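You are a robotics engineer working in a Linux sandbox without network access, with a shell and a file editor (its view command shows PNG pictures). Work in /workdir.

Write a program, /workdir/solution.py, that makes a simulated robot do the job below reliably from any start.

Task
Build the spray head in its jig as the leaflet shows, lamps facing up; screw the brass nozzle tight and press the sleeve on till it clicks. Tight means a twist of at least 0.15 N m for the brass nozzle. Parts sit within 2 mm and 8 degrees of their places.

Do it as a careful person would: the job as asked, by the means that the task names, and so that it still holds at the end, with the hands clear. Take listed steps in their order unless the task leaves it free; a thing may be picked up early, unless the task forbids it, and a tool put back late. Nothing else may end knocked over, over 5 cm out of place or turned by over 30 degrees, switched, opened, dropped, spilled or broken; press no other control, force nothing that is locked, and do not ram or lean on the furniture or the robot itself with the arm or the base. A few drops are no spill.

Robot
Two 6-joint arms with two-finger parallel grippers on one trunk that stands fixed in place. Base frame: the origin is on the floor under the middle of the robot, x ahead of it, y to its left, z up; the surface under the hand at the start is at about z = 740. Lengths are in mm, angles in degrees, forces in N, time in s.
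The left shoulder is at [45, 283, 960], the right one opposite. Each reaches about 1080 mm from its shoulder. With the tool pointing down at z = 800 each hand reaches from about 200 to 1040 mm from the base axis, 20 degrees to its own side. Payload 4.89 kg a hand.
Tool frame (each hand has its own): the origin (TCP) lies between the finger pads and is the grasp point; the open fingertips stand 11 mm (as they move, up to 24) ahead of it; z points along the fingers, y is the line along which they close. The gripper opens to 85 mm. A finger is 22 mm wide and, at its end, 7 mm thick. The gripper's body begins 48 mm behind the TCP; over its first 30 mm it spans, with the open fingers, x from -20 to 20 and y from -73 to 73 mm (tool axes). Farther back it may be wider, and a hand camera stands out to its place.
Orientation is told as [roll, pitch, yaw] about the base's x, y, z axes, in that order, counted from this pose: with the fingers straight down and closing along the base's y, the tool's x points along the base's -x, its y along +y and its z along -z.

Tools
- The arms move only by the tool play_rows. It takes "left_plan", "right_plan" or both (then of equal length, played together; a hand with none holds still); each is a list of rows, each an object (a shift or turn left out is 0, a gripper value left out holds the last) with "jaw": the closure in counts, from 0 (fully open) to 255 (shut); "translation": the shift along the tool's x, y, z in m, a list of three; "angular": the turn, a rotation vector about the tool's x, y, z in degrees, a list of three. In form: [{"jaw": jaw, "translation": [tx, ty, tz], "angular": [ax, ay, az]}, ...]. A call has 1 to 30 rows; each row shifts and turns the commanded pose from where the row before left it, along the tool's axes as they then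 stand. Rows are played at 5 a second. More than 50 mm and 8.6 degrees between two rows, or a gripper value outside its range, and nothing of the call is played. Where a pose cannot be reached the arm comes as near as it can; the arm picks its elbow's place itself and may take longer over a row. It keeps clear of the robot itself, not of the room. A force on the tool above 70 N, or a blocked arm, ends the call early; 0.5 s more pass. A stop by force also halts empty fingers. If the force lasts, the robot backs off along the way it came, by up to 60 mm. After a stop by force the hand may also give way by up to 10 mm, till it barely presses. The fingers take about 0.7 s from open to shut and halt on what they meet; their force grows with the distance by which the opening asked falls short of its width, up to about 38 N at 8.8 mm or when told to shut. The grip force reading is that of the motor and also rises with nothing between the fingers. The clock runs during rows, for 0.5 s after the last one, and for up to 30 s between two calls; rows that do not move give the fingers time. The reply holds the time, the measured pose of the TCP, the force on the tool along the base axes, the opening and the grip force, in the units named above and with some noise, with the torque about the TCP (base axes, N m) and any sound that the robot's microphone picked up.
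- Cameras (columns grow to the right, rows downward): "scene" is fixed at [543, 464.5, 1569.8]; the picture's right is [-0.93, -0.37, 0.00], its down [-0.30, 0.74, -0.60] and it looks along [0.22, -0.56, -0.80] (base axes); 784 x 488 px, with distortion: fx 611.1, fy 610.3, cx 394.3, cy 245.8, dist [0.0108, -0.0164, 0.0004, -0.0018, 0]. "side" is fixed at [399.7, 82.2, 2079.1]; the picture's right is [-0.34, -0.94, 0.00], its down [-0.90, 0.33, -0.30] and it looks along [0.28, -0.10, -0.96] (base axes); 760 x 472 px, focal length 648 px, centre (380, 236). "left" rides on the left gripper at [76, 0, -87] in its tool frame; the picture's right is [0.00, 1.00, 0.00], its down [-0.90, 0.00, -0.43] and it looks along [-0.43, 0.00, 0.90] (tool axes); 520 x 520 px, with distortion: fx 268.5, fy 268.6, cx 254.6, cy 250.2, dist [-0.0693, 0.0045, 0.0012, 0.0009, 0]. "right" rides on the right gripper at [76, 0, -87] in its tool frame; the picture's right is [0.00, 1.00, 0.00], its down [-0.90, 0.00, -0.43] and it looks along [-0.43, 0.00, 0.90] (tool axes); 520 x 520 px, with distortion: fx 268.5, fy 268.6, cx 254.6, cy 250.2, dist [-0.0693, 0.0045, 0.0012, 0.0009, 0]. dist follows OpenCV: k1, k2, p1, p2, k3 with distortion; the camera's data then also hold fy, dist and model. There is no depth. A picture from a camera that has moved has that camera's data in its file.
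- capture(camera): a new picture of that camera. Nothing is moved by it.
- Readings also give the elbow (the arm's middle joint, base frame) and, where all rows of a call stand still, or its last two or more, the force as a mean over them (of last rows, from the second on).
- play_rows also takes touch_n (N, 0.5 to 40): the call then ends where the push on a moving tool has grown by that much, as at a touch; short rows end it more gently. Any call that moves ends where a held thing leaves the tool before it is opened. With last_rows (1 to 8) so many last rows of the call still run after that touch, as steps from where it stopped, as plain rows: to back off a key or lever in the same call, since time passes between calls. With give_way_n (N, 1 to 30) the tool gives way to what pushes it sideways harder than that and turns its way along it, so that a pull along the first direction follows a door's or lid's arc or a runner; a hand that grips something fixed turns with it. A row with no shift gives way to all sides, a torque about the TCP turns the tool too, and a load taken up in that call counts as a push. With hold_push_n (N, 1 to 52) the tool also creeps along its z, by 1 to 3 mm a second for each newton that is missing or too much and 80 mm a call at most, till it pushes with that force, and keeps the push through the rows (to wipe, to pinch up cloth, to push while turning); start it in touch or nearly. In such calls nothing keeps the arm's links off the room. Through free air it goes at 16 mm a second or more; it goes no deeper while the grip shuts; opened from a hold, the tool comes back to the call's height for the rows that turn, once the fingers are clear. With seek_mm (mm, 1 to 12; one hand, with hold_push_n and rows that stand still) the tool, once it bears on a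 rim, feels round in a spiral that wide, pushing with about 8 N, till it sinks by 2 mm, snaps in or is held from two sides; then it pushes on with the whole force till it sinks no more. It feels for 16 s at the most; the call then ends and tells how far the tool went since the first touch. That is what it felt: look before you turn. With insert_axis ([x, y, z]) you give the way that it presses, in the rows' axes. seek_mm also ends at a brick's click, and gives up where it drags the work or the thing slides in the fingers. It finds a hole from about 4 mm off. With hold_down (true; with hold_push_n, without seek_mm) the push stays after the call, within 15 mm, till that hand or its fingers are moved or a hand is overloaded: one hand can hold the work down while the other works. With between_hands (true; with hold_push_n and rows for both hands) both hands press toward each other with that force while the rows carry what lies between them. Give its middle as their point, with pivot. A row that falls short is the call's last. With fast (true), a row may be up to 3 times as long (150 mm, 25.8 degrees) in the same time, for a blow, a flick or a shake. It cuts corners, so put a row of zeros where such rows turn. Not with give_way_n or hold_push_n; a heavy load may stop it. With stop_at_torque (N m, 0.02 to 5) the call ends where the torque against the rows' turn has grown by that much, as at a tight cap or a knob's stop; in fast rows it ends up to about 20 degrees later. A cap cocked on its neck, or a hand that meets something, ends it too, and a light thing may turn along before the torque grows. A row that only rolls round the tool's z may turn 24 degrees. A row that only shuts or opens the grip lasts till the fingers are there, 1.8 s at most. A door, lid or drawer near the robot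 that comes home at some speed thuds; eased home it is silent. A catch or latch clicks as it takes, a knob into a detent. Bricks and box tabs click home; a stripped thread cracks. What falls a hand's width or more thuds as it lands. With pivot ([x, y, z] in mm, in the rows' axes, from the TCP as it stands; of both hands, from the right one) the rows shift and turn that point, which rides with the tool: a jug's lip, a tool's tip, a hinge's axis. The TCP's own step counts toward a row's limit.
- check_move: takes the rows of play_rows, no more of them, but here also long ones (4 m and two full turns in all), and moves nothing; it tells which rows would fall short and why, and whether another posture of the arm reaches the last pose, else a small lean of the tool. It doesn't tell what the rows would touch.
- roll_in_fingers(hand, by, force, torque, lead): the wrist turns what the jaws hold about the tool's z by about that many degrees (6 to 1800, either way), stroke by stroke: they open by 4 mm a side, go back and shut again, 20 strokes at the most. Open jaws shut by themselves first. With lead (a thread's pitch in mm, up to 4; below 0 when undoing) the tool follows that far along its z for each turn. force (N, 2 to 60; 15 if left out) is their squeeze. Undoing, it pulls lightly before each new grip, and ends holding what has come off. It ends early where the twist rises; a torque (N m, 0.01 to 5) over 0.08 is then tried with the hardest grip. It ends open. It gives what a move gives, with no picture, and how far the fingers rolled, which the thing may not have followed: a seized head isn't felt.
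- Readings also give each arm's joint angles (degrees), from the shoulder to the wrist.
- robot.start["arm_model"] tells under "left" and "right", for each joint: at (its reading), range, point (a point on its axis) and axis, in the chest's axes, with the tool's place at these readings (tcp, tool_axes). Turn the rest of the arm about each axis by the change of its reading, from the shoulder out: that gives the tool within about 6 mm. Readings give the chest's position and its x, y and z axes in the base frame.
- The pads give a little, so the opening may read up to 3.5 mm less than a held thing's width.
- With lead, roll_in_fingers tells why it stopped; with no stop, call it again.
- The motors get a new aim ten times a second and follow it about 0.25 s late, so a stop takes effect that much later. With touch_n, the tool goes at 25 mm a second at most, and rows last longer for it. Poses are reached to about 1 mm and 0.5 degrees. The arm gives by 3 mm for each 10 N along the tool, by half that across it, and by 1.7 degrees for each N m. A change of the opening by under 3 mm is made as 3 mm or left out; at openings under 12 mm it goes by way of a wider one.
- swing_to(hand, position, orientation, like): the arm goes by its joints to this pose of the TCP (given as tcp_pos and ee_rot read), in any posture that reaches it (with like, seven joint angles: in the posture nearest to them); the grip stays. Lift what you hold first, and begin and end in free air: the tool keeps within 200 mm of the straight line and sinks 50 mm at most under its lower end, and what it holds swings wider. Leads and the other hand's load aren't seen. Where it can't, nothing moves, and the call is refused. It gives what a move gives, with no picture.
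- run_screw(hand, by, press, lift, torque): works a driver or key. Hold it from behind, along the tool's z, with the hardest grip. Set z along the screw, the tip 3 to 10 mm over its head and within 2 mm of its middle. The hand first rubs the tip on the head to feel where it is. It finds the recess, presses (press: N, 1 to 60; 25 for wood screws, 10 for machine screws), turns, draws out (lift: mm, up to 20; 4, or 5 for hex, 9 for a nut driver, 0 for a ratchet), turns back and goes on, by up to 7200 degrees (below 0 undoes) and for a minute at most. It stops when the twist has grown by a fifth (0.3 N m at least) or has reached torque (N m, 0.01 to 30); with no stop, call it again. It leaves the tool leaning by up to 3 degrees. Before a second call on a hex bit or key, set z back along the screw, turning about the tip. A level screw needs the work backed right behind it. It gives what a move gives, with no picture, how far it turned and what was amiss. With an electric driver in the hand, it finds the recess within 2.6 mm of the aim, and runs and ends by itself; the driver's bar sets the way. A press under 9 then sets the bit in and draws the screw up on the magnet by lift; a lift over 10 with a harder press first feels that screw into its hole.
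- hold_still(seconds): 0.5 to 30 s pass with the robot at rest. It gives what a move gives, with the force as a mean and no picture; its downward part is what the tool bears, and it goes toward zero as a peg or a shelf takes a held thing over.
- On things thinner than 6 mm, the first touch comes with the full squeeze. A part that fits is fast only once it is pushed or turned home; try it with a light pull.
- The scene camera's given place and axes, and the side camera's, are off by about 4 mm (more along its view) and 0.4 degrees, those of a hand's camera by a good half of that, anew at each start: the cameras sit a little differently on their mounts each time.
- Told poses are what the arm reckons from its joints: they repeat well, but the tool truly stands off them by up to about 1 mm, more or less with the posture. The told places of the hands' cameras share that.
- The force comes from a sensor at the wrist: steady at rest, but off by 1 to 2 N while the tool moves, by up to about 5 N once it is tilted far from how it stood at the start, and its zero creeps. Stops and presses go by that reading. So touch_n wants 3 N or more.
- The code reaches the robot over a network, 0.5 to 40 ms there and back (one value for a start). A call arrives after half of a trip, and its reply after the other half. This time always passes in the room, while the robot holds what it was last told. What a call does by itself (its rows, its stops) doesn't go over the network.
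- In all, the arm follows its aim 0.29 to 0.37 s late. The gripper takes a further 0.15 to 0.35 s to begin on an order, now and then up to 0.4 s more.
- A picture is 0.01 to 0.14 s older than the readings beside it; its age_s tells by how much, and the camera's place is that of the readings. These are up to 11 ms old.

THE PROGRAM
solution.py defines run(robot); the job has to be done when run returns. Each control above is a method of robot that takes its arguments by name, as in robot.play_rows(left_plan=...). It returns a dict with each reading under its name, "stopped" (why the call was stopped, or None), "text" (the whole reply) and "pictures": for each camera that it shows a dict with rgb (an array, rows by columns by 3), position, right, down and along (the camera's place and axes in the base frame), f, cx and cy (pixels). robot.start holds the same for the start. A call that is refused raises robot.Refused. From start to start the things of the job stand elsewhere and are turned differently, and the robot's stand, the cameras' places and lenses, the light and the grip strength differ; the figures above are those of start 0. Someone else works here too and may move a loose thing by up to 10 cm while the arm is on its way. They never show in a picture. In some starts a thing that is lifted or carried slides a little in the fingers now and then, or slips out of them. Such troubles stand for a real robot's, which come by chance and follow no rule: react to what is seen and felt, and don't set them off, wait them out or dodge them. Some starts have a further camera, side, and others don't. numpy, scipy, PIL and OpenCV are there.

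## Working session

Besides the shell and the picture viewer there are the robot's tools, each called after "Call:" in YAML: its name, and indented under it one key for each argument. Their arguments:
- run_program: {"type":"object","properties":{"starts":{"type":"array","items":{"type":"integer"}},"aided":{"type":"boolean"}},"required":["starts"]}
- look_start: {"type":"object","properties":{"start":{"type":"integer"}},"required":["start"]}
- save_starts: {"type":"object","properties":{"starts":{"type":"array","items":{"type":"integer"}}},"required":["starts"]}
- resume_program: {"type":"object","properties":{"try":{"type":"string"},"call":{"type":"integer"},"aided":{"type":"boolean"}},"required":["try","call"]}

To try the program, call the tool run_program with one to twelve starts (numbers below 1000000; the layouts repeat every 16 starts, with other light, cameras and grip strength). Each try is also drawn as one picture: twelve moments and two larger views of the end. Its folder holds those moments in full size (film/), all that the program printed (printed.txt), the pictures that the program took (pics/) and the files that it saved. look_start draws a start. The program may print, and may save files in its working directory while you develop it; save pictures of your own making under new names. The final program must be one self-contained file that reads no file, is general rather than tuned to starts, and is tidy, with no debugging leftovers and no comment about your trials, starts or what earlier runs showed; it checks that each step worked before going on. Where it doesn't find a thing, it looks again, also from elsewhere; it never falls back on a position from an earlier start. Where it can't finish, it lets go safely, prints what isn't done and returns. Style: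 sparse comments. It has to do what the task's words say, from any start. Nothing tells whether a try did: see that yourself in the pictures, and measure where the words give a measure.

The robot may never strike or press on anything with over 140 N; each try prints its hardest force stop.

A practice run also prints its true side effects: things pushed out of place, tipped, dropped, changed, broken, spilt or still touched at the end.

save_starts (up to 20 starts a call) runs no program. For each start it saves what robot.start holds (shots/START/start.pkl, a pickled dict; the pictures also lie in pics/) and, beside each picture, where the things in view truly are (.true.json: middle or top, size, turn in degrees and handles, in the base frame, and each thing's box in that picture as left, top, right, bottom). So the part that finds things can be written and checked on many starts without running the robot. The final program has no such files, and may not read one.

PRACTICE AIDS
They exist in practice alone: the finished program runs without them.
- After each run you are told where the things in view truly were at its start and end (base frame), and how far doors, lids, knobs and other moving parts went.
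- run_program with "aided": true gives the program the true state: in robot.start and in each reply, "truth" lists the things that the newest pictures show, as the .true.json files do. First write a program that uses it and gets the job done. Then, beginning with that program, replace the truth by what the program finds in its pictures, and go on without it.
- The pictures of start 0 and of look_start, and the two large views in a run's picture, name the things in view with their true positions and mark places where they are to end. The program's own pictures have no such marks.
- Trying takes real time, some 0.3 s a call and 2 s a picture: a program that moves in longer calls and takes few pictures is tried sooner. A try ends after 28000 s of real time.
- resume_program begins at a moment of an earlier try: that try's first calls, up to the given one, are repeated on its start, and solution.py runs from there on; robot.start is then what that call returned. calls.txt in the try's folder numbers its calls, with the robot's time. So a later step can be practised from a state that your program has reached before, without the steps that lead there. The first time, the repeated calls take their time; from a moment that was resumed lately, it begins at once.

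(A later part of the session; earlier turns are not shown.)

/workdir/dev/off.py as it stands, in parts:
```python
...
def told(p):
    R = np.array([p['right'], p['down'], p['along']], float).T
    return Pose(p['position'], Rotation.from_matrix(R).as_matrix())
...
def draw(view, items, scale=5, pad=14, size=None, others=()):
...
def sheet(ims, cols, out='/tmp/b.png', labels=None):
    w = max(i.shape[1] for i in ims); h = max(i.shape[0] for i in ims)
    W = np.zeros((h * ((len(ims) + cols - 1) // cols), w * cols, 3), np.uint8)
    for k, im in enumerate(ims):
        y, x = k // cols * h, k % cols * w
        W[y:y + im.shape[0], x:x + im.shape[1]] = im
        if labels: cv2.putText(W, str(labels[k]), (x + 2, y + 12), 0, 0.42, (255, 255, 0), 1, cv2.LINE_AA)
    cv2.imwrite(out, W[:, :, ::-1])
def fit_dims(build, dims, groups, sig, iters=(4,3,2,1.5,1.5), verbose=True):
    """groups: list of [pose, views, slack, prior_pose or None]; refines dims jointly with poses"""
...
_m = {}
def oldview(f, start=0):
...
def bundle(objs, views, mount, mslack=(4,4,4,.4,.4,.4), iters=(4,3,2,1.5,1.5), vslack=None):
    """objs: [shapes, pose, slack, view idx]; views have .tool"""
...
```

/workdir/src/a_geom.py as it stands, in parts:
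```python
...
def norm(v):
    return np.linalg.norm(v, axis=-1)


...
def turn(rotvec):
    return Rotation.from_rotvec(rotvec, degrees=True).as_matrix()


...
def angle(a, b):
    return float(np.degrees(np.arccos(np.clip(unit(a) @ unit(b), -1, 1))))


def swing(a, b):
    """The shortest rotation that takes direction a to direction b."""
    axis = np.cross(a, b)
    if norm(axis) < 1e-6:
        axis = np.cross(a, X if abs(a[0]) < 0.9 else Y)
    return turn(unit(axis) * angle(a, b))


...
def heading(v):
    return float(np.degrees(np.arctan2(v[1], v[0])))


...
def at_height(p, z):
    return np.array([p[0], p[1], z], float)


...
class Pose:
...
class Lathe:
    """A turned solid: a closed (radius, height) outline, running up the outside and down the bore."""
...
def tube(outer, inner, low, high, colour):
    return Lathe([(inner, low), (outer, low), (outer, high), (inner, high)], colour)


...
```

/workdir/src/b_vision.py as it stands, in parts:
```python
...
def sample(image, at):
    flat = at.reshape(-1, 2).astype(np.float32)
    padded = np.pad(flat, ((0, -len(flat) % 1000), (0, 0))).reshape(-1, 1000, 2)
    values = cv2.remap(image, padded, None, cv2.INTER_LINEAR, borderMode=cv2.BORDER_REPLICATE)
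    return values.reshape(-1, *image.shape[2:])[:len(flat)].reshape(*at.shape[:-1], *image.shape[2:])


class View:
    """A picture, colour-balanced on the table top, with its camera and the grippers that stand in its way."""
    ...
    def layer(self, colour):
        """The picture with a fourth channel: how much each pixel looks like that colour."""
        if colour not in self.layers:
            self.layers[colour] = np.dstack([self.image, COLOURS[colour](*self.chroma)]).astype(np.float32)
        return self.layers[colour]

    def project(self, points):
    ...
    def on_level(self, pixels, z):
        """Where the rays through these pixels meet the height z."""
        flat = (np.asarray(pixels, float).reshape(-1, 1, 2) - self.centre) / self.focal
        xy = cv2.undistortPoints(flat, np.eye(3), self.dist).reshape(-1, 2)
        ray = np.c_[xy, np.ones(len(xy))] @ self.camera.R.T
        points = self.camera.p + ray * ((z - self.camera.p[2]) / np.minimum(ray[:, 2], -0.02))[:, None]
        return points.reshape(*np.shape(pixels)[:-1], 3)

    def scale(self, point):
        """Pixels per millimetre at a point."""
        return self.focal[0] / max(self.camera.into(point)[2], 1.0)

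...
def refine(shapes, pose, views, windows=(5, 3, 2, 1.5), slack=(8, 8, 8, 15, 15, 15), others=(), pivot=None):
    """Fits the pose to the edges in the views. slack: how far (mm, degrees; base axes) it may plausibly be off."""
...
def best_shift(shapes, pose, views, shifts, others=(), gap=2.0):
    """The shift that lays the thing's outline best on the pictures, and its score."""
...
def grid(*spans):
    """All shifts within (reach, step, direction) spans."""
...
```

View /tmp/b.png

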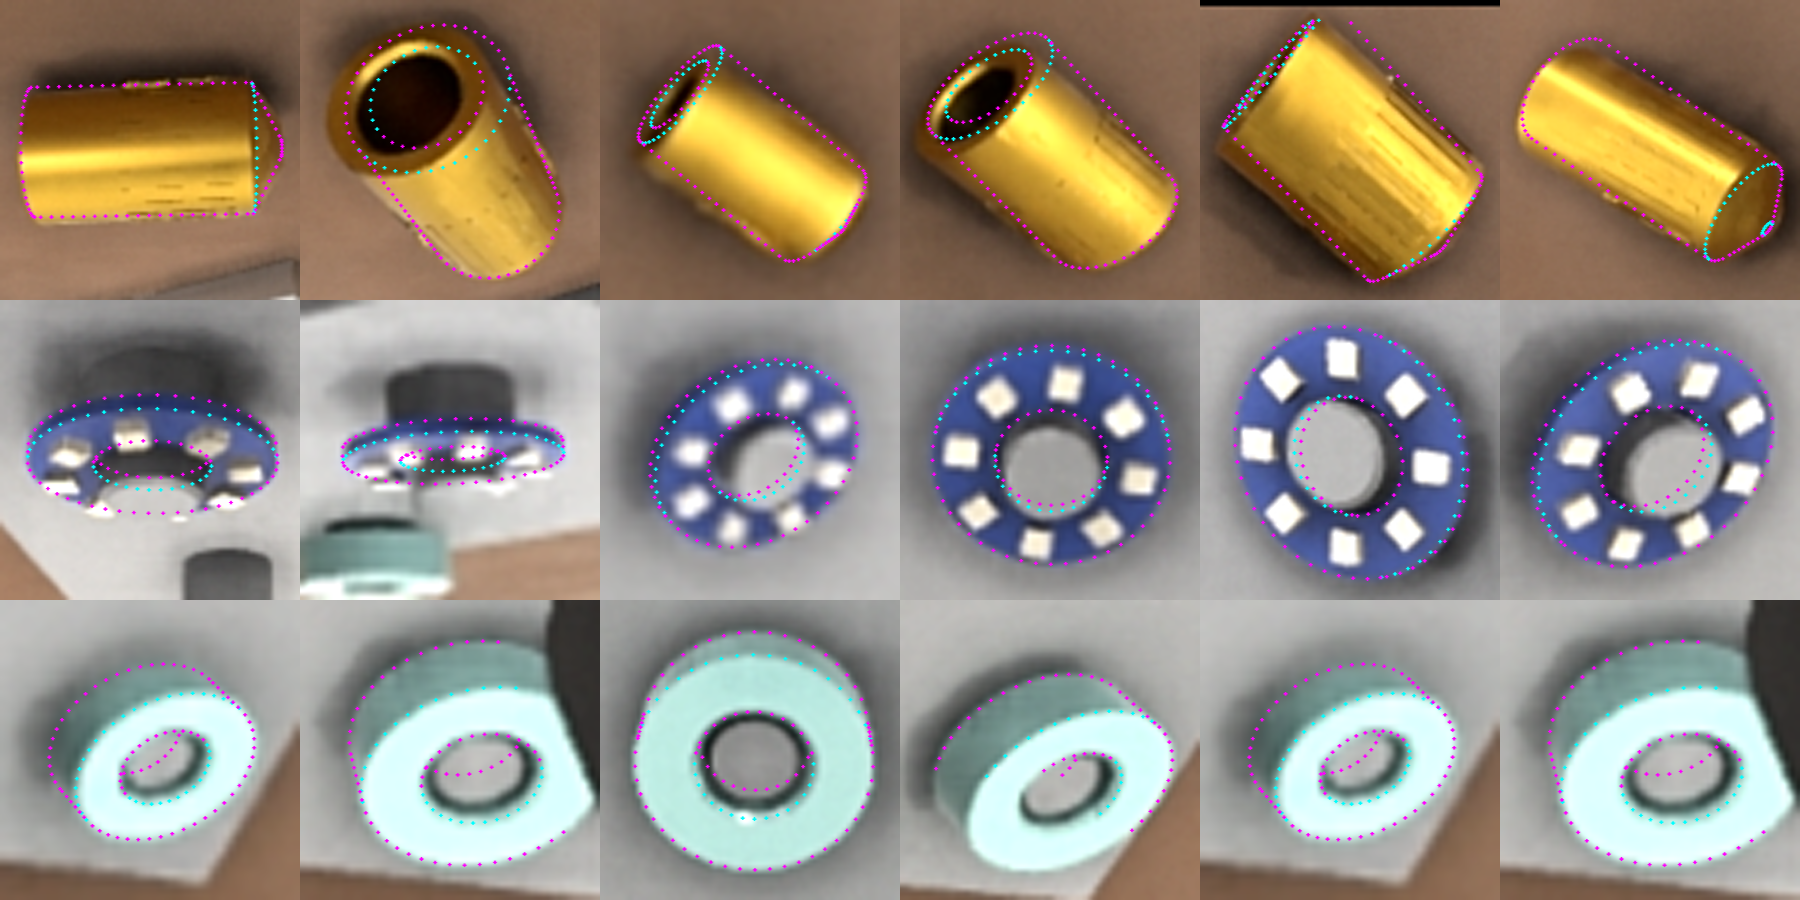

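```bash
cd /workdir && cat > src/c_parts.py <<'EOF'


# ---------------------------------------------------------------- the parts

class Part:
    """Its frame has the origin under its lower end and z up its axis, as it is assembled."""

    def __init__(self, name, colour, shapes, length, radius, seat, reversible=False):
        self.name, self.colour, self.shapes = name, colour, shapes
        self.length, self.radius, self.seat, self.reversible = length, radius, seat, reversible
        self.middle = Z * length / 2

    def placed(self, middle, axis):
        R = swing(Z, axis)
        return Pose(middle - R @ self.middle, R)


FOOT = Box((-11, -11, 0), (11, 11, 14), "white")
TRUNK = Lathe([(0, 14), (18.5, 14), (18.5, 21), (16.2, 21), (16.2, 30.8), (7, 30.8), (7, 56), (4.5, 56),
               (4.5, 34), (0, 34)], "white")
LAMPS = [Box((9.8, -2, 1.7), (13.8, 2, 3.6), "white", 45 * k) for k in range(8)]

BODY = Part("head body", "white", [FOOT, TRUNK], 56, 18.5, 0)
LAMP = Part("lamp ring", "blue", [tube(16, 7.6, 0, 1.7, "blue")], 3.6, 16, 31)
LENS = Part("lens ring", "mint", [tube(16, 7.8, 0, 9, "mint")], 9, 16, 34.6, reversible=True)
STRAINER = Part("strainer", "green", [Lathe([(0, 0), (4, 0), (4, 15), (0, 15)], "steel"),
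                                      Lathe([(0, 15), (6, 15), (6, 25), (3, 25), (3, 17), (0, 17)], "green")], 25, 6, 41)
CORE = Part("swirl core", "red", [Lathe([(0, 0), (2.4, 0), (2.4, 6), (6, 6), (6, 15), (3.6, 18), (0, 18)], "red")],
            18, 6, 60)
NOZZLE = Part("brass nozzle", "gold", [Lathe([(7.6, 0), (11.1, 0), (11.1, 37), (2, 42), (0, 42), (0, 35), (7.6, 35)], "gold")],
              42, 11.3, 45)
SLEEVE = Part("head sleeve", "white", [tube(19, 16.6, 0, 52, "white")], 52, 19, 21, reversible=True)
PARTS = [BODY, LAMP, LENS, STRAINER, CORE, NOZZLE, SLEEVE]


def resting_axes(part):
    """The directions in which a loose part's axis may point, each with the height of its middle."""
    ways = [(Z, part.length / 2)] + ([] if part.reversible else [(-Z, part.length / 2)])
    if part.length > part.radius:
        for yaw in range(0, 180 if part.reversible else 360, 15):
            for rise in (0, 14, -14):
                ways.append((turn(Z * yaw) @ turn(Y * -rise) @ X, part.radius + (3 if rise else 0)))
    return ways


def locate(part, views, near, reach=12.0, others=()):
    """The pose of a loose part that lies within reach of a point."""
    step = 1.6 / np.mean([v.scale(near) for v in views])
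    step = max(step, reach / 9)
    gap = max(2.0, 0.8 * step * views[0].scale(near))
    floors = (0, 4, 8, 12, 18) if part.length < part.radius else (0, 8)
    shifts = np.concatenate([grid((reach, step, X), (reach, step, Y)) + Z * f for f in floors])
    shapes = part.shapes[-1:] if part is BODY else part.shapes
    tries = [best_shift(shapes, part.placed(at_height(near, TABLE + h), axis), views, shifts, others, gap)
             for axis, h in resting_axes(part)]
    tries.sort(key=lambda t: -t[0])
    picked = []
    for _, pose in tries:
        if len(picked) < 5 and all(angle(pose.axis, p.axis) > 25 for p in picked):
            picked.append(pose)
    fits = [refine(shapes, pose, views, (6, 4, 3, 2, 1.5), others=others, pivot=part.middle) for pose in picked]
    return sorted(fits, key=lambda f: -f.score)
EOF
cat > /tmp/t.py <<'EOF'
exec(open('/workdir/dev/off.py').read())
V=lambda r,n,h='left': oldview(glob.glob(f'runs/{r:03d}*/pics/{n:03d}_{h}.png')[0])
views=[V(3,n) for n in (75,80,84,89,94,99)]+[V(2,n) for n in (11,13,15,18,20,22,24)]
rv=[V(4,n,'right') for n in (46,51,57,63,67,70,72)]
ims=[]
res={}
for part,vs,near in ((NOZZLE,[views[7],views[11]],(698,75,751)),(STRAINER,[views[8],views[9]],(778,76,752)),(BODY,[views[7],views[8]],(729,-52,768)),(CORE,[views[7],views[8]],(810,-115,746)),(SLEEVE,rv[:2],(630,-372,759)),(LAMP,[views[9],views[10]],(761,179,760)),(LENS,[views[10],views[11]],(844,245,756))):
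    t0=time.time(); fs=locate(part,vs,np.array(near)+(4,-5,0)); res[part]=fs[0].pose
    print(part.name,round(time.time()-t0,1),fs[0].pose.out(part.middle),[(round(f.score,2),round(f.share,2),f.pose.axis.round(2).tolist()) for f in fs[:3]])
objs=[[BODY.shapes,Pose((727,-53.5,740),turn(Z*79)),(3,3,3,.1,.1,3),[0,1,6,7,8,12]],
[STRAINER.shapes,Pose((778,74.5,740)),(3,3,3,.1,.1,.1),[2,4,5,6,7,8,9,11,12]],
[NOZZLE.shapes,res[NOZZLE],(3,3,3,3,3,3),[4,5,6,7,8,9,11,12]],
[LAMP.shapes,Pose((761,178,758)),(3,3,3,.1,.1,.1),[3,5,6,9,10,11]],
[LENS.shapes,Pose((844,244,752)),(3,3,3,.1,.1,.1),[6,9,10,11]]]
m,off=bundle(objs,views,_m[0,'left'][1],iters=(5,4,3,2,1.5,1.5))
print([o[1].p for o in objs])
m,off=bundle(objs,views,m,vslack=.3); print(off.T)
print([o[1].p for o in objs])
def nozzle(ri,r,z1,rt,z2): return [Lathe([(ri,0),(r,0),(r,z1),(rt,z2),(0,z2),(0,30),(ri,30)],'gold')]
G=[[objs[2][1],[views[i] for i in objs[2][3]],objs[2][2],None]]; d=fit_dims(nozzle,[7.5,11.2,37,3,42],G,[1,1,2,3,1]); ims+=[draw(v,[(nozzle(*d),G[0][0])],size=300,pad=6) for v in G[0][1][:3]]
sl=lambda r,i,h:[tube(r,i,0,h,'white')]
G=[[res[SLEEVE],rv[:3],(3,3,3,3,3,3),None]]; d=fit_dims(sl,[19,16.6,52],G,[1,1,1]); ims+=[draw(v,[(sl(*d),G[0][0])],size=300,pad=6) for v in G[0][1][:3]]; print(G[0][0].out([0,0,26]))
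def jig(o,i,z0,z1,w,zb): return [Box((-o,i,z0),(i,o,z1),'blue',90*k) for k in range(4)]+[Box((-w,-w,zb),(w,w,z0),'white')]
vs=[views[i] for i in (0,4,6,8)]
d0=[26,11.5,12,22,50,0]
sc,p=best_shift(jig(*d0)[:4],Pose((820,0,740)),vs,grid((30,1.5,X),(30,1.5,Y),(4,2,Z))); print(p.p)
G=[[p,vs,(5,5,.01,.1,.1,3),None],[p,rv[3:],(5,5,3,.1,.1,3),None]]; G[0][0].p[2]=740; d=fit_dims(jig,d0,G,[3,1,3,3,4,.01],iters=(8,6,6,4,3,2,1.5,1.5)); print([(g[0].p,heading(g[0].R[:,0])) for g in G])
ims+=[draw(v,[(jig(*d),g[0])],size=300,pad=6) for g in G for v in g[1][-3:]]
sheet(ims,6)
EOF
python3 /tmp/t.py
```

```text
brass nozzle 2.1 [696.49  72.89 751.85] [(0.36, 0.86, [0.52, 0.86, -0.01]), (0.3, 0.79, [-0.53, -0.85, -0.0]), (0.2, 0.54, [0.11, 0.01, 0.99])]
strainer 2.1 [776.47  73.91 752.96] [(0.36, 0.85, [-0.0, 0.01, 1.0]), (0.21, 0.42, [0.69, -0.71, 0.14]), (0.2, 0.45, [-0.68, 0.73, 0.05])]
head body 2.5 [726.71 -53.87 767.89] [(0.42, 0.94, [0.0, 0.01, 1.0]), (0.28, 0.68, [-0.03, 0.02, -1.0]), (0.2, 0.49, [0.94, -0.17, -0.28])]
swirl core 2.3 [ 807.38 -118.    745.71] [(0.47, 0.97, [-0.98, 0.18, 0.04]), (0.47, 0.96, [-0.98, 0.18, 0.05]), (0.37, 0.88, [0.01, 0.26, 0.97])]
head sleeve 1.6 [ 629.38 -371.26  759.01] [(0.43, 0.8, [-0.85, 0.52, 0.0]), (0.15, 0.29, [0.66, 0.68, -0.32]), (0.14, 0.31, [0.95, 0.19, -0.23])]
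lamp ring 0.3 [759.45 177.17 759.87] [(0.37, 0.82, [0.0, 0.01, 1.0]), (0.36, 0.82, [0.0, -0.0, -1.0])]
lens ring 0.1 [843.65 242.9  755.57] [(0.57, 0.91, [-0.01, 0.0, 1.0])]
mount [ 75.43   1.57 -85.08] d [-0.48 -0.36  0.25] [-0.27 -0.35 -0.26] +- [0.06 0.07 0.09 0.01 0.02 0.01] rms 0.41
[array([728.43, -53.25, 740.53]), array([778.18,  74.99, 740.24]), array([686.89,  55.92, 751.8 ]), array([761.1 , 177.85, 758.27]), array([844.45, 243.76, 752.28])]
mount [ 74.67   2.07 -85.4 ] d [-0.75  0.5  -0.33] [ 0.03  0.19 -0.  ] +- [0.28 0.28 0.31 0.04 0.06 0.05] rms 0.38
[[-0.35 -0.18  0.01 -0.48  0.61  0.38  0.4   0.11 -0.34 -0.14 -0.31  0.12  0.17]
 [ 0.14  0.05 -0.04  0.18 -0.56 -0.19  0.15  0.22 -0.04 -0.14  0.3   0.12 -0.21]
 [ 0.16  0.02  0.13 -0.4  -0.15  0.26  0.13  0.11  0.4   0.12  0.11 -0.73 -0.16]]
[array([728.42, -52.7 , 741.04]), array([778.23,  75.31, 740.67]), array([687.08,  56.25, 752.42]), array([761.15, 178.21, 758.14]), array([844.94, 244.36, 751.49])]
dims [ 7.92 11.45 37.01  0.75 42.04] +- [0.07 0.03 0.04 0.22 0.09] rms 0.41
dims [18.77 17.35 52.68] +- [0.03 0.06 0.1 ] rms 0.44
[ 629.7  -371.49  759.41]
[832.  -6. 742.]
dims [26.2  11.66 12.45 22.18 50.03 -0.  ] +- [0.02 0.03 0.06 0.06 0.04 0.01] rms 0.49
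[(array([832.42,  -6.08, 740.04]), -0.0459828262197855), (array([831.7 ,  -5.74, 738.42]), -0.24428496714724887)]
```

View /tmp/b.png

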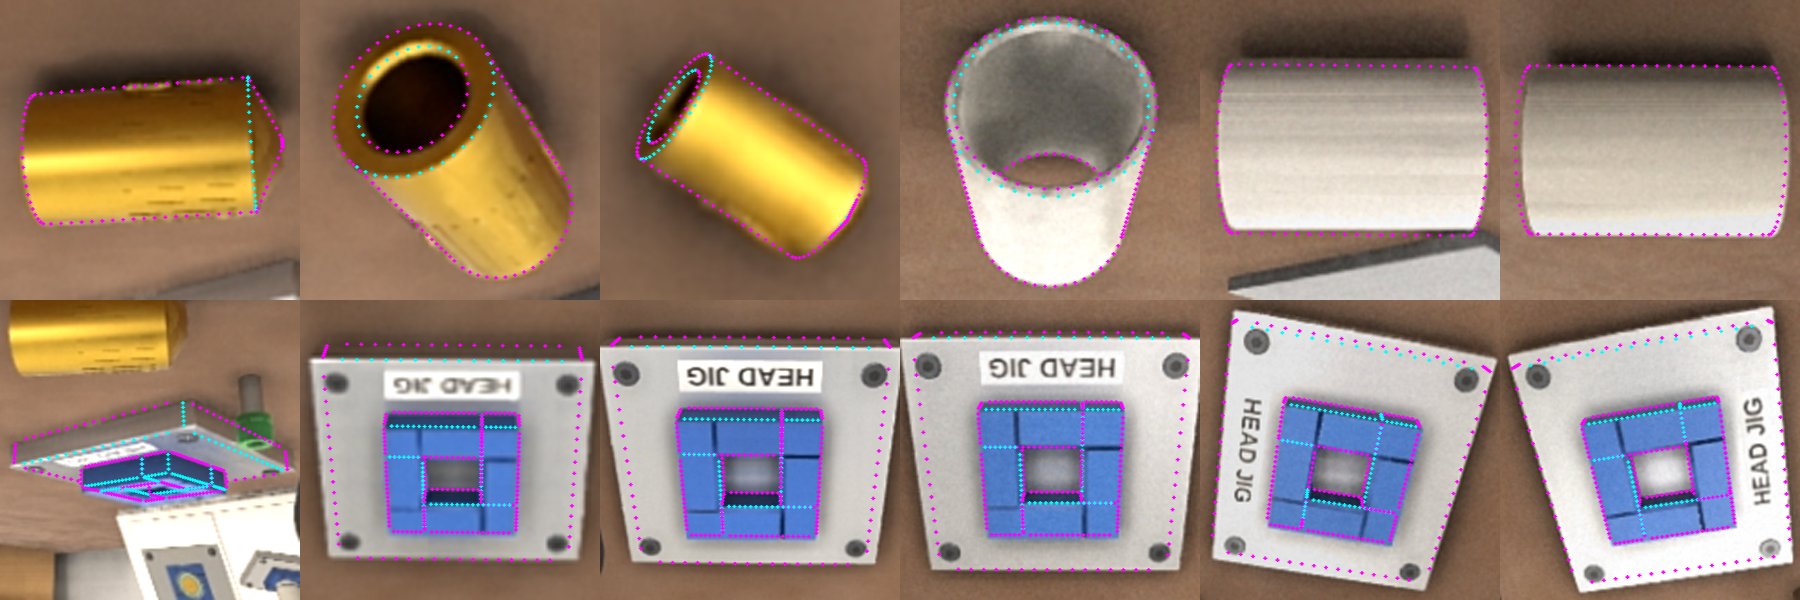

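```bash
cd /workdir && cat > /tmp/t.py <<'EOF'
exec(open('/workdir/dev/off.py').read())
ims=[]
for i in range(16):
    s=pickle.load(open(f'shots/{i}/start.pkl','rb'))
    p=s['pictures']['side']; v=View(p,told(p))
    b=(v.layer('blue')[...,3]>.5).astype(np.uint8); b=cv2.morphologyEx(b,cv2.MORPH_CLOSE,np.ones((5,5)))
    n,l,st,c=cv2.connectedComponentsWithStats(b)
    P=v.on_level(c[1:],762); ok=[(a,q) for a,q in zip(st[1:,4],P) if 300<a<1200 and 600<q[0]<950 and abs(q[1])<200]
    J=ok[0][1] if ok else np.array([800,0,0])
    print(i,J[:2].round(),'radius L/R',[round(norm(J[:2]-(60,y))) for y in (420,-420)], s['arm_model']['left']['point'][0])
    if i in (0,6,8,15):
        xs,ys=np.meshgrid(J[0]+400-np.arange(0,1000,2.5),J[1]+750-np.arange(0,1500,2.5),indexing='ij')
        im=np.clip(sample(v.image,v.project(np.dstack([xs,ys,xs*0+740]))),0,255).astype(np.uint8)
        im[::40]=im[::40]//2+100; im[:,20::40]=im[:,20::40]//2+100; ims.append(im)
sheet(ims,2)
EOF
python3 /tmp/t.py
```

```text
0 [834. -10.] radius L/R [885, 876] [60.0, 420.0, 0.0]
1 [832.  94.] radius L/R [838, 928] [60.0, 420.0, 0.0]
2 [730.  95.] radius L/R [745, 845] [60.0, 420.0, 0.0]
3 [783.  -3.] radius L/R [837, 834] [60.0, 420.0, 0.0]
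4 [829.  43.] radius L/R [856, 897] [60.0, 420.0, 0.0]
5 [735.  41.] radius L/R [774, 818] [60.0, 420.0, 0.0]
6 [ 777. -109.] radius L/R [891, 781] [60.0, 420.0, 0.0]
7 [733.  99.] radius L/R [746, 850] [60.0, 420.0, 0.0]
8 [831.  48.] radius L/R [856, 902] [60.0, 420.0, 0.0]
9 [784.  -2.] radius L/R [838, 836] [60.0, 420.0, 0.0]
10 [ 780. -106.] radius L/R [892, 785] [60.0, 420.0, 0.0]
11 [840. -59.] radius L/R [915, 859] [60.0, 420.0, 0.0]
12 [685.  -8.] radius L/R [758, 749] [60.0, 420.0, 0.0]
13 [829.  96.] radius L/R [835, 926] [60.0, 420.0, 0.0]
14 [787. -58.] radius L/R [870, 812] [60.0, 420.0, 0.0]
15 [736.  96.] radius L/R [750, 850] [60.0, 420.0, 0.0]
```

View /tmp/b.png

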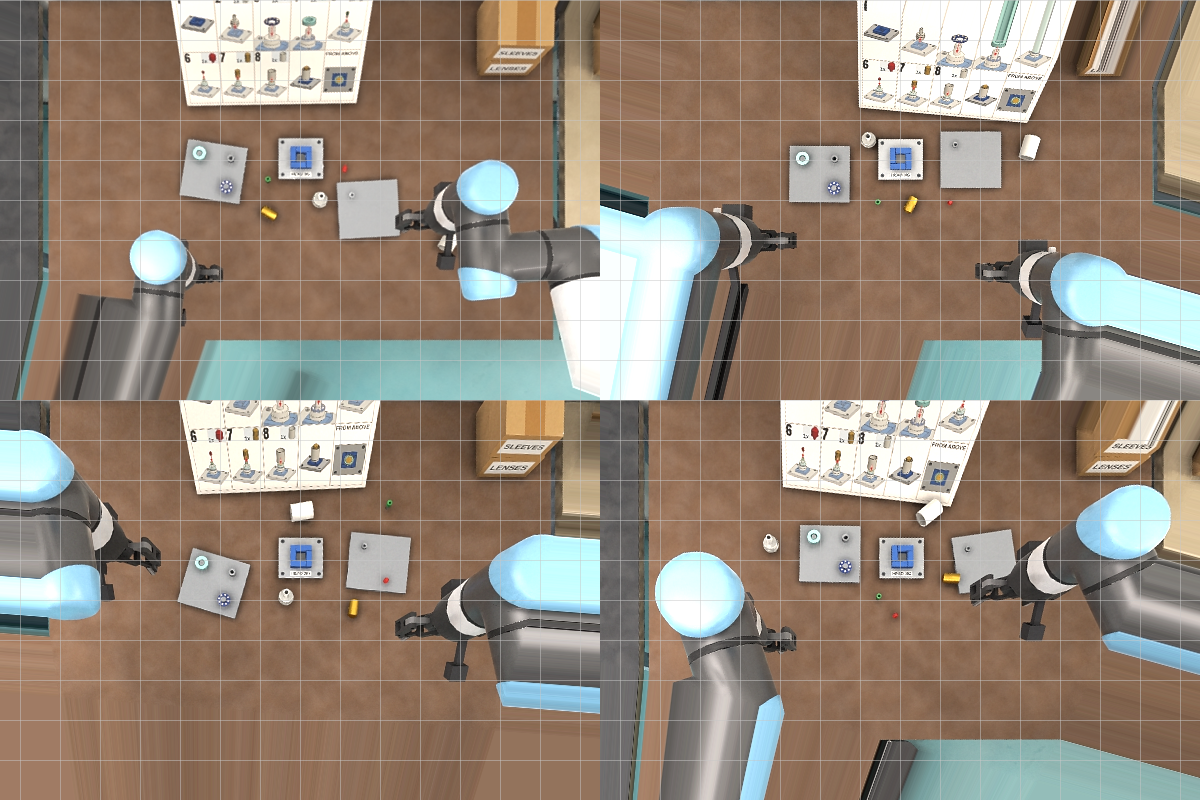

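```bash
cd /workdir; ls -la . src dev runs; cat src/a_geom.py
```

```text
.:
total 36
drwxr-xr-x  8 agent agent 4096 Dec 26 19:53 .
drwxr-xr-x 22 root  root  4096 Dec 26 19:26 ..
drwxr-xr-x  2 agent agent 4096 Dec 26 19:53 dev
drwxr-xr-x  2 agent agent 4096 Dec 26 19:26 pics
drwxr-xr-x  5 agent agent 4096 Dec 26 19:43 runs
drwxr-xr-x 18 agent agent 4096 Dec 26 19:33 shots
-rw-r--r--  1 agent agent 3994 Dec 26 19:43 solution.py
drwxr-xr-x  2 agent agent 4096 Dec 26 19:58 src
drwxr-xr-x  3 agent agent 4096 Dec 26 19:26 start0

dev:
total 36
drwxr-xr-x 2 agent agent 4096 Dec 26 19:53 .
drwxr-xr-x 8 agent agent 4096 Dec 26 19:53 ..
-rw-r--r-- 1 agent agent  637 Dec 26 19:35 e1.py
-rw-r--r-- 1 agent agent 1273 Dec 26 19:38 e2.py
-rw-r--r-- 1 agent agent 1451 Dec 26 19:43 e3.py
-rw-r--r-- 1 agent agent 2543 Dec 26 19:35 lib0.py
-rw-r--r-- 1 agent agent  834 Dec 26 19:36 mont.py
-rw-r--r-- 1 agent agent 7009 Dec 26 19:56 off.py

runs:
total 20
drwxr-xr-x 5 agent agent 4096 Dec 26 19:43 .
drwxr-xr-x 8 agent agent 4096 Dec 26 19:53 ..
drwxr-xr-x 4 agent agent 4096 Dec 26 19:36 002_start0
drwxr-xr-x 4 agent agent 4096 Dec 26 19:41 003_start0
drwxr-xr-x 4 agent agent 4096 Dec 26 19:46 004_start0

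src:
total 32
drwxr-xr-x 2 agent agent  4096 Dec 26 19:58 .
drwxr-xr-x 8 agent agent  4096 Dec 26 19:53 ..
-rw-r--r-- 1 agent agent  8095 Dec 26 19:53 a_geom.py
-rw-r--r-- 1 agent agent 11818 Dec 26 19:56 b_vision.py
-rw-r--r-- 1 agent agent  3251 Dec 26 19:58 c_parts.py
"""Builds the spray head in its jig. Millimetres and degrees, base frame unless told otherwise."""
from collections import namedtuple

import cv2
import numpy as np
from scipy.spatial.transform import Rotation

TABLE = 740.0
X, Y, Z = np.eye(3)
TOOL_DOWN = np.diag([-1.0, 1.0, -1.0])


class Trouble(Exception):
    """A step did not work; looking again and repeating it may help."""


# ---------------------------------------------------------------- geometry

def norm(v):
    return np.linalg.norm(v, axis=-1)


def unit(v):
    v = np.asarray(v, float)
    return v / np.maximum(norm(v), 1e-9)[..., None]


def turn(rotvec):
    return Rotation.from_rotvec(rotvec, degrees=True).as_matrix()


def turn_of(R):
    return Rotation.from_matrix(R).as_rotvec(degrees=True)


def angle(a, b):
    return float(np.degrees(np.arccos(np.clip(unit(a) @ unit(b), -1, 1))))


def swing(a, b):
    """The shortest rotation that takes direction a to direction b."""
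    axis = np.cross(a, b)
    if norm(axis) < 1e-6:
        axis = np.cross(a, X if abs(a[0]) < 0.9 else Y)
    return turn(unit(axis) * angle(a, b))


def wrap(a, period=360.0):
    return (a + period / 2) % period - period / 2


def heading(v):
    return float(np.degrees(np.arctan2(v[1], v[0])))


def level(yaw):
    return turn(Z * yaw)[:, 0]


def at_height(p, z):
    return np.array([p[0], p[1], z], float)


def tool_axes(yaw, pitch=0.0):
    """Fingers down; a negative pitch swings them towards the heading and lowers the camera."""
    return turn(Z * yaw) @ turn(Y * pitch) @ TOOL_DOWN


class Pose:
    def __init__(self, p, R=np.eye(3)):
        self.p, self.R = np.array(p, float), np.array(R, float)

    def __matmul__(self, other):
        return Pose(self.p + self.R @ other.p, self.R @ other.R)

    def inverse(self):
        return Pose(-self.R.T @ self.p, self.R.T)

    def out(self, points):
        return np.asarray(points) @ self.R.T + self.p

    def into(self, points):
        return (np.asarray(points) - self.p) @ self.R

    def moved(self, shift):
        return Pose(self.p + shift, self.R)

    @property
    def axis(self):
        return self.R[:, 2]


# ---------------------------------------------------------------- shapes

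Edges = namedtuple("Edges", "point tangent face_a face_b colour")


class Box:
    def __init__(self, low, high, colour="dark", yaw=0.0):
        low, high = np.minimum(low, high), np.maximum(low, high)
        self.frame = Pose((0, 0, 0), turn(Z * yaw)) @ Pose((low + high) / 2)
        self.half, self.colour = (high - low) / 2, colour
        rows = []
        for i in range(3):
            e, a, b = np.roll(np.eye(3), -i, axis=0)
            count = int(np.clip(self.half[i], 2, 16))
            for s in ((np.arange(count) + 0.5) / count * 1.8 - 0.9):
                for fa, fb in ((a, b), (a, -b), (-a, b), (-a, -b)):
                    rows.append(((s * e + fa + fb) * self.half, e, fa, fb))
        point, *directions = np.array(rows).transpose(1, 0, 2)
        self.fixed = Edges(self.frame.out(point), *(d @ self.frame.R.T for d in directions),
                           np.full(len(point), colour))

    def edges(self, eye):
        return self.fixed

    def hides(self, points, eye, margin):
        start = self.frame.into(points)
        ray = self.frame.into(eye) - start
        ray[np.abs(ray) < 1e-9] = 1e-9
        a, b = (-self.half - margin - start) / ray, (self.half + margin - start) / ray
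        near, far = np.minimum(a, b).max(1), np.maximum(a, b).min(1)
        return (near < far) & (far > 0) & (near < 1)

    def distance(self, points):
        return norm(np.maximum(np.abs(self.frame.into(points)) - self.half, 0))


class Lathe:
    """A turned solid: a closed (radius, height) outline, running up the outside and down the bore."""
    CELL = 0.1

    def __init__(self, outline, colour, z=0.0):
        self.outline = np.array(outline, float) + (0, z)
        self.colour = colour
        along = unit(np.roll(self.outline, -1, axis=0) - self.outline)
        self.normals = np.c_[along[:, 1], -along[:, 0]]
        self.low, self.high = self.outline[:, 1].min(), self.outline[:, 1].max()
        self.radius = self.outline[:, 0].max()
        rims = []
        for i, (r, h) in enumerate(self.outline):
            if r > 0 and along[i - 1, 0] * along[i, 1] - along[i - 1, 1] * along[i, 0] > 0.05:
                t = np.linspace(0, 2 * np.pi, int(np.clip(4 * r, 16, 48)), endpoint=False)
                radial = np.c_[np.cos(t), np.sin(t), 0 * t]
                rims.append([radial * r + Z * h, np.cross(Z, radial)]
                            + [radial * n[0] + Z * n[1] for n in (self.normals[i - 1], self.normals[i])])
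        self.rims = [np.concatenate(column) for column in zip(*rims)]
        cells = np.round((self.outline - (0, self.low - 2)) / self.CELL).astype(np.int32)
        solid = np.zeros((cells[:, 1].max() + 21, cells[:, 0].max() + 21), np.uint8)
        cv2.fillPoly(solid, [cells], 1)
        self.depth = (cv2.distanceTransform(solid, cv2.DIST_L2, 3)
                      - cv2.distanceTransform(1 - solid, cv2.DIST_L2, 3)) * self.CELL

    def edges(self, eye):
        columns = [[c] for c in self.rims]
        away, towards = np.hypot(eye[0], eye[1]), np.arctan2(eye[1], eye[0])
        for a, b, n in zip(self.outline, np.roll(self.outline, -1, axis=0), self.normals):
            if n[0] < 0.1:
                continue
            cosine = (n @ a - n[1] * eye[2]) / (n[0] * away + 1e-9)
            if abs(cosine) >= 1:
                continue
            count = int(np.clip(norm(b - a) / 1.3, 1, 20))
            rh = a + (b - a) * ((np.arange(count) + 0.5) / count)[:, None]
            for t in towards + np.arccos(cosine) * np.array([-1, 1]):
                radial = np.array([np.cos(t), np.sin(t), 0])
                face = radial * n[0] + Z * n[1]
                sight = unit(eye - radial * a[0] - Z * a[1])
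                columns[0].append(rh[:, :1] * radial + rh[:, 1:] * Z)
                for column, v in zip(columns[1:], (Z * n[0] - radial * n[1], face + 0.3 * sight, face - 0.3 * sight)):
                    column.append(np.tile(v, (count, 1)))
        columns = [np.concatenate(c) for c in columns]
        return Edges(*columns, np.full(len(columns[0]), self.colour))

    def hides(self, points, eye, margin):
        ray = unit(eye - points)
        reach = np.hypot(self.radius, (self.high - self.low) / 2) + 1
        nearest = ((Z * (self.low + self.high) / 2 - points) * ray).sum(1)
        steps = np.maximum(nearest[:, None] + np.arange(-reach, reach, 1.0), 0.4)
        q = points[:, None] + ray[:, None] * steps[..., None]
        col = np.minimum(np.hypot(q[..., 0], q[..., 1]) / self.CELL, self.depth.shape[1] - 1)
        row = np.clip((q[..., 2] - self.low + 2) / self.CELL, 0, self.depth.shape[0] - 1)
        return (self.depth[(row + 0.5).astype(int), (col + 0.5).astype(int)] > -margin).any(1)

    def distance(self, points):
        radial = np.maximum(np.hypot(points[:, 0], points[:, 1]) - self.radius, 0)
        return np.hypot(radial, np.maximum(np.maximum(self.low - points[:, 2], points[:, 2] - self.high), 0))


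def tube(outer, inner, low, high, colour):
    return Lathe([(inner, low), (outer, low), (outer, high), (inner, high)], colour)


def fingertip(opening):
    """How far the fingertips stand ahead of the TCP."""
    return float(np.interp(opening, (0, 9, 15, 25, 35, 45, 65, 75, 85.3),
                           (24.3, 24.5, 24.4, 24.0, 23.1, 21.8, 17.8, 14.8, 11.0)))


def pads(opening):
    tip, half = fingertip(opening), opening / 2
    return [Box((-11, s * half, tip - 37), (11, s * (half + 7), tip)) for s in (-1, 1)]


def gripper(opening):
    tip, half = fingertip(opening), opening / 2
    shapes = pads(opening) + [Box((-20, -half - 42, -80), (20, half + 42, -48)), Box((-42, -42, -170), (42, 42, -72))]
    for s in (-1, 1):
        shapes += [Box((-8, s * (half + 7), tip - 37), (8, s * (half + 13), tip - 6)),
                   Box((-14, s * (half + 3), -52), (14, s * (half + 30), tip - 33))]
    return shapes
```

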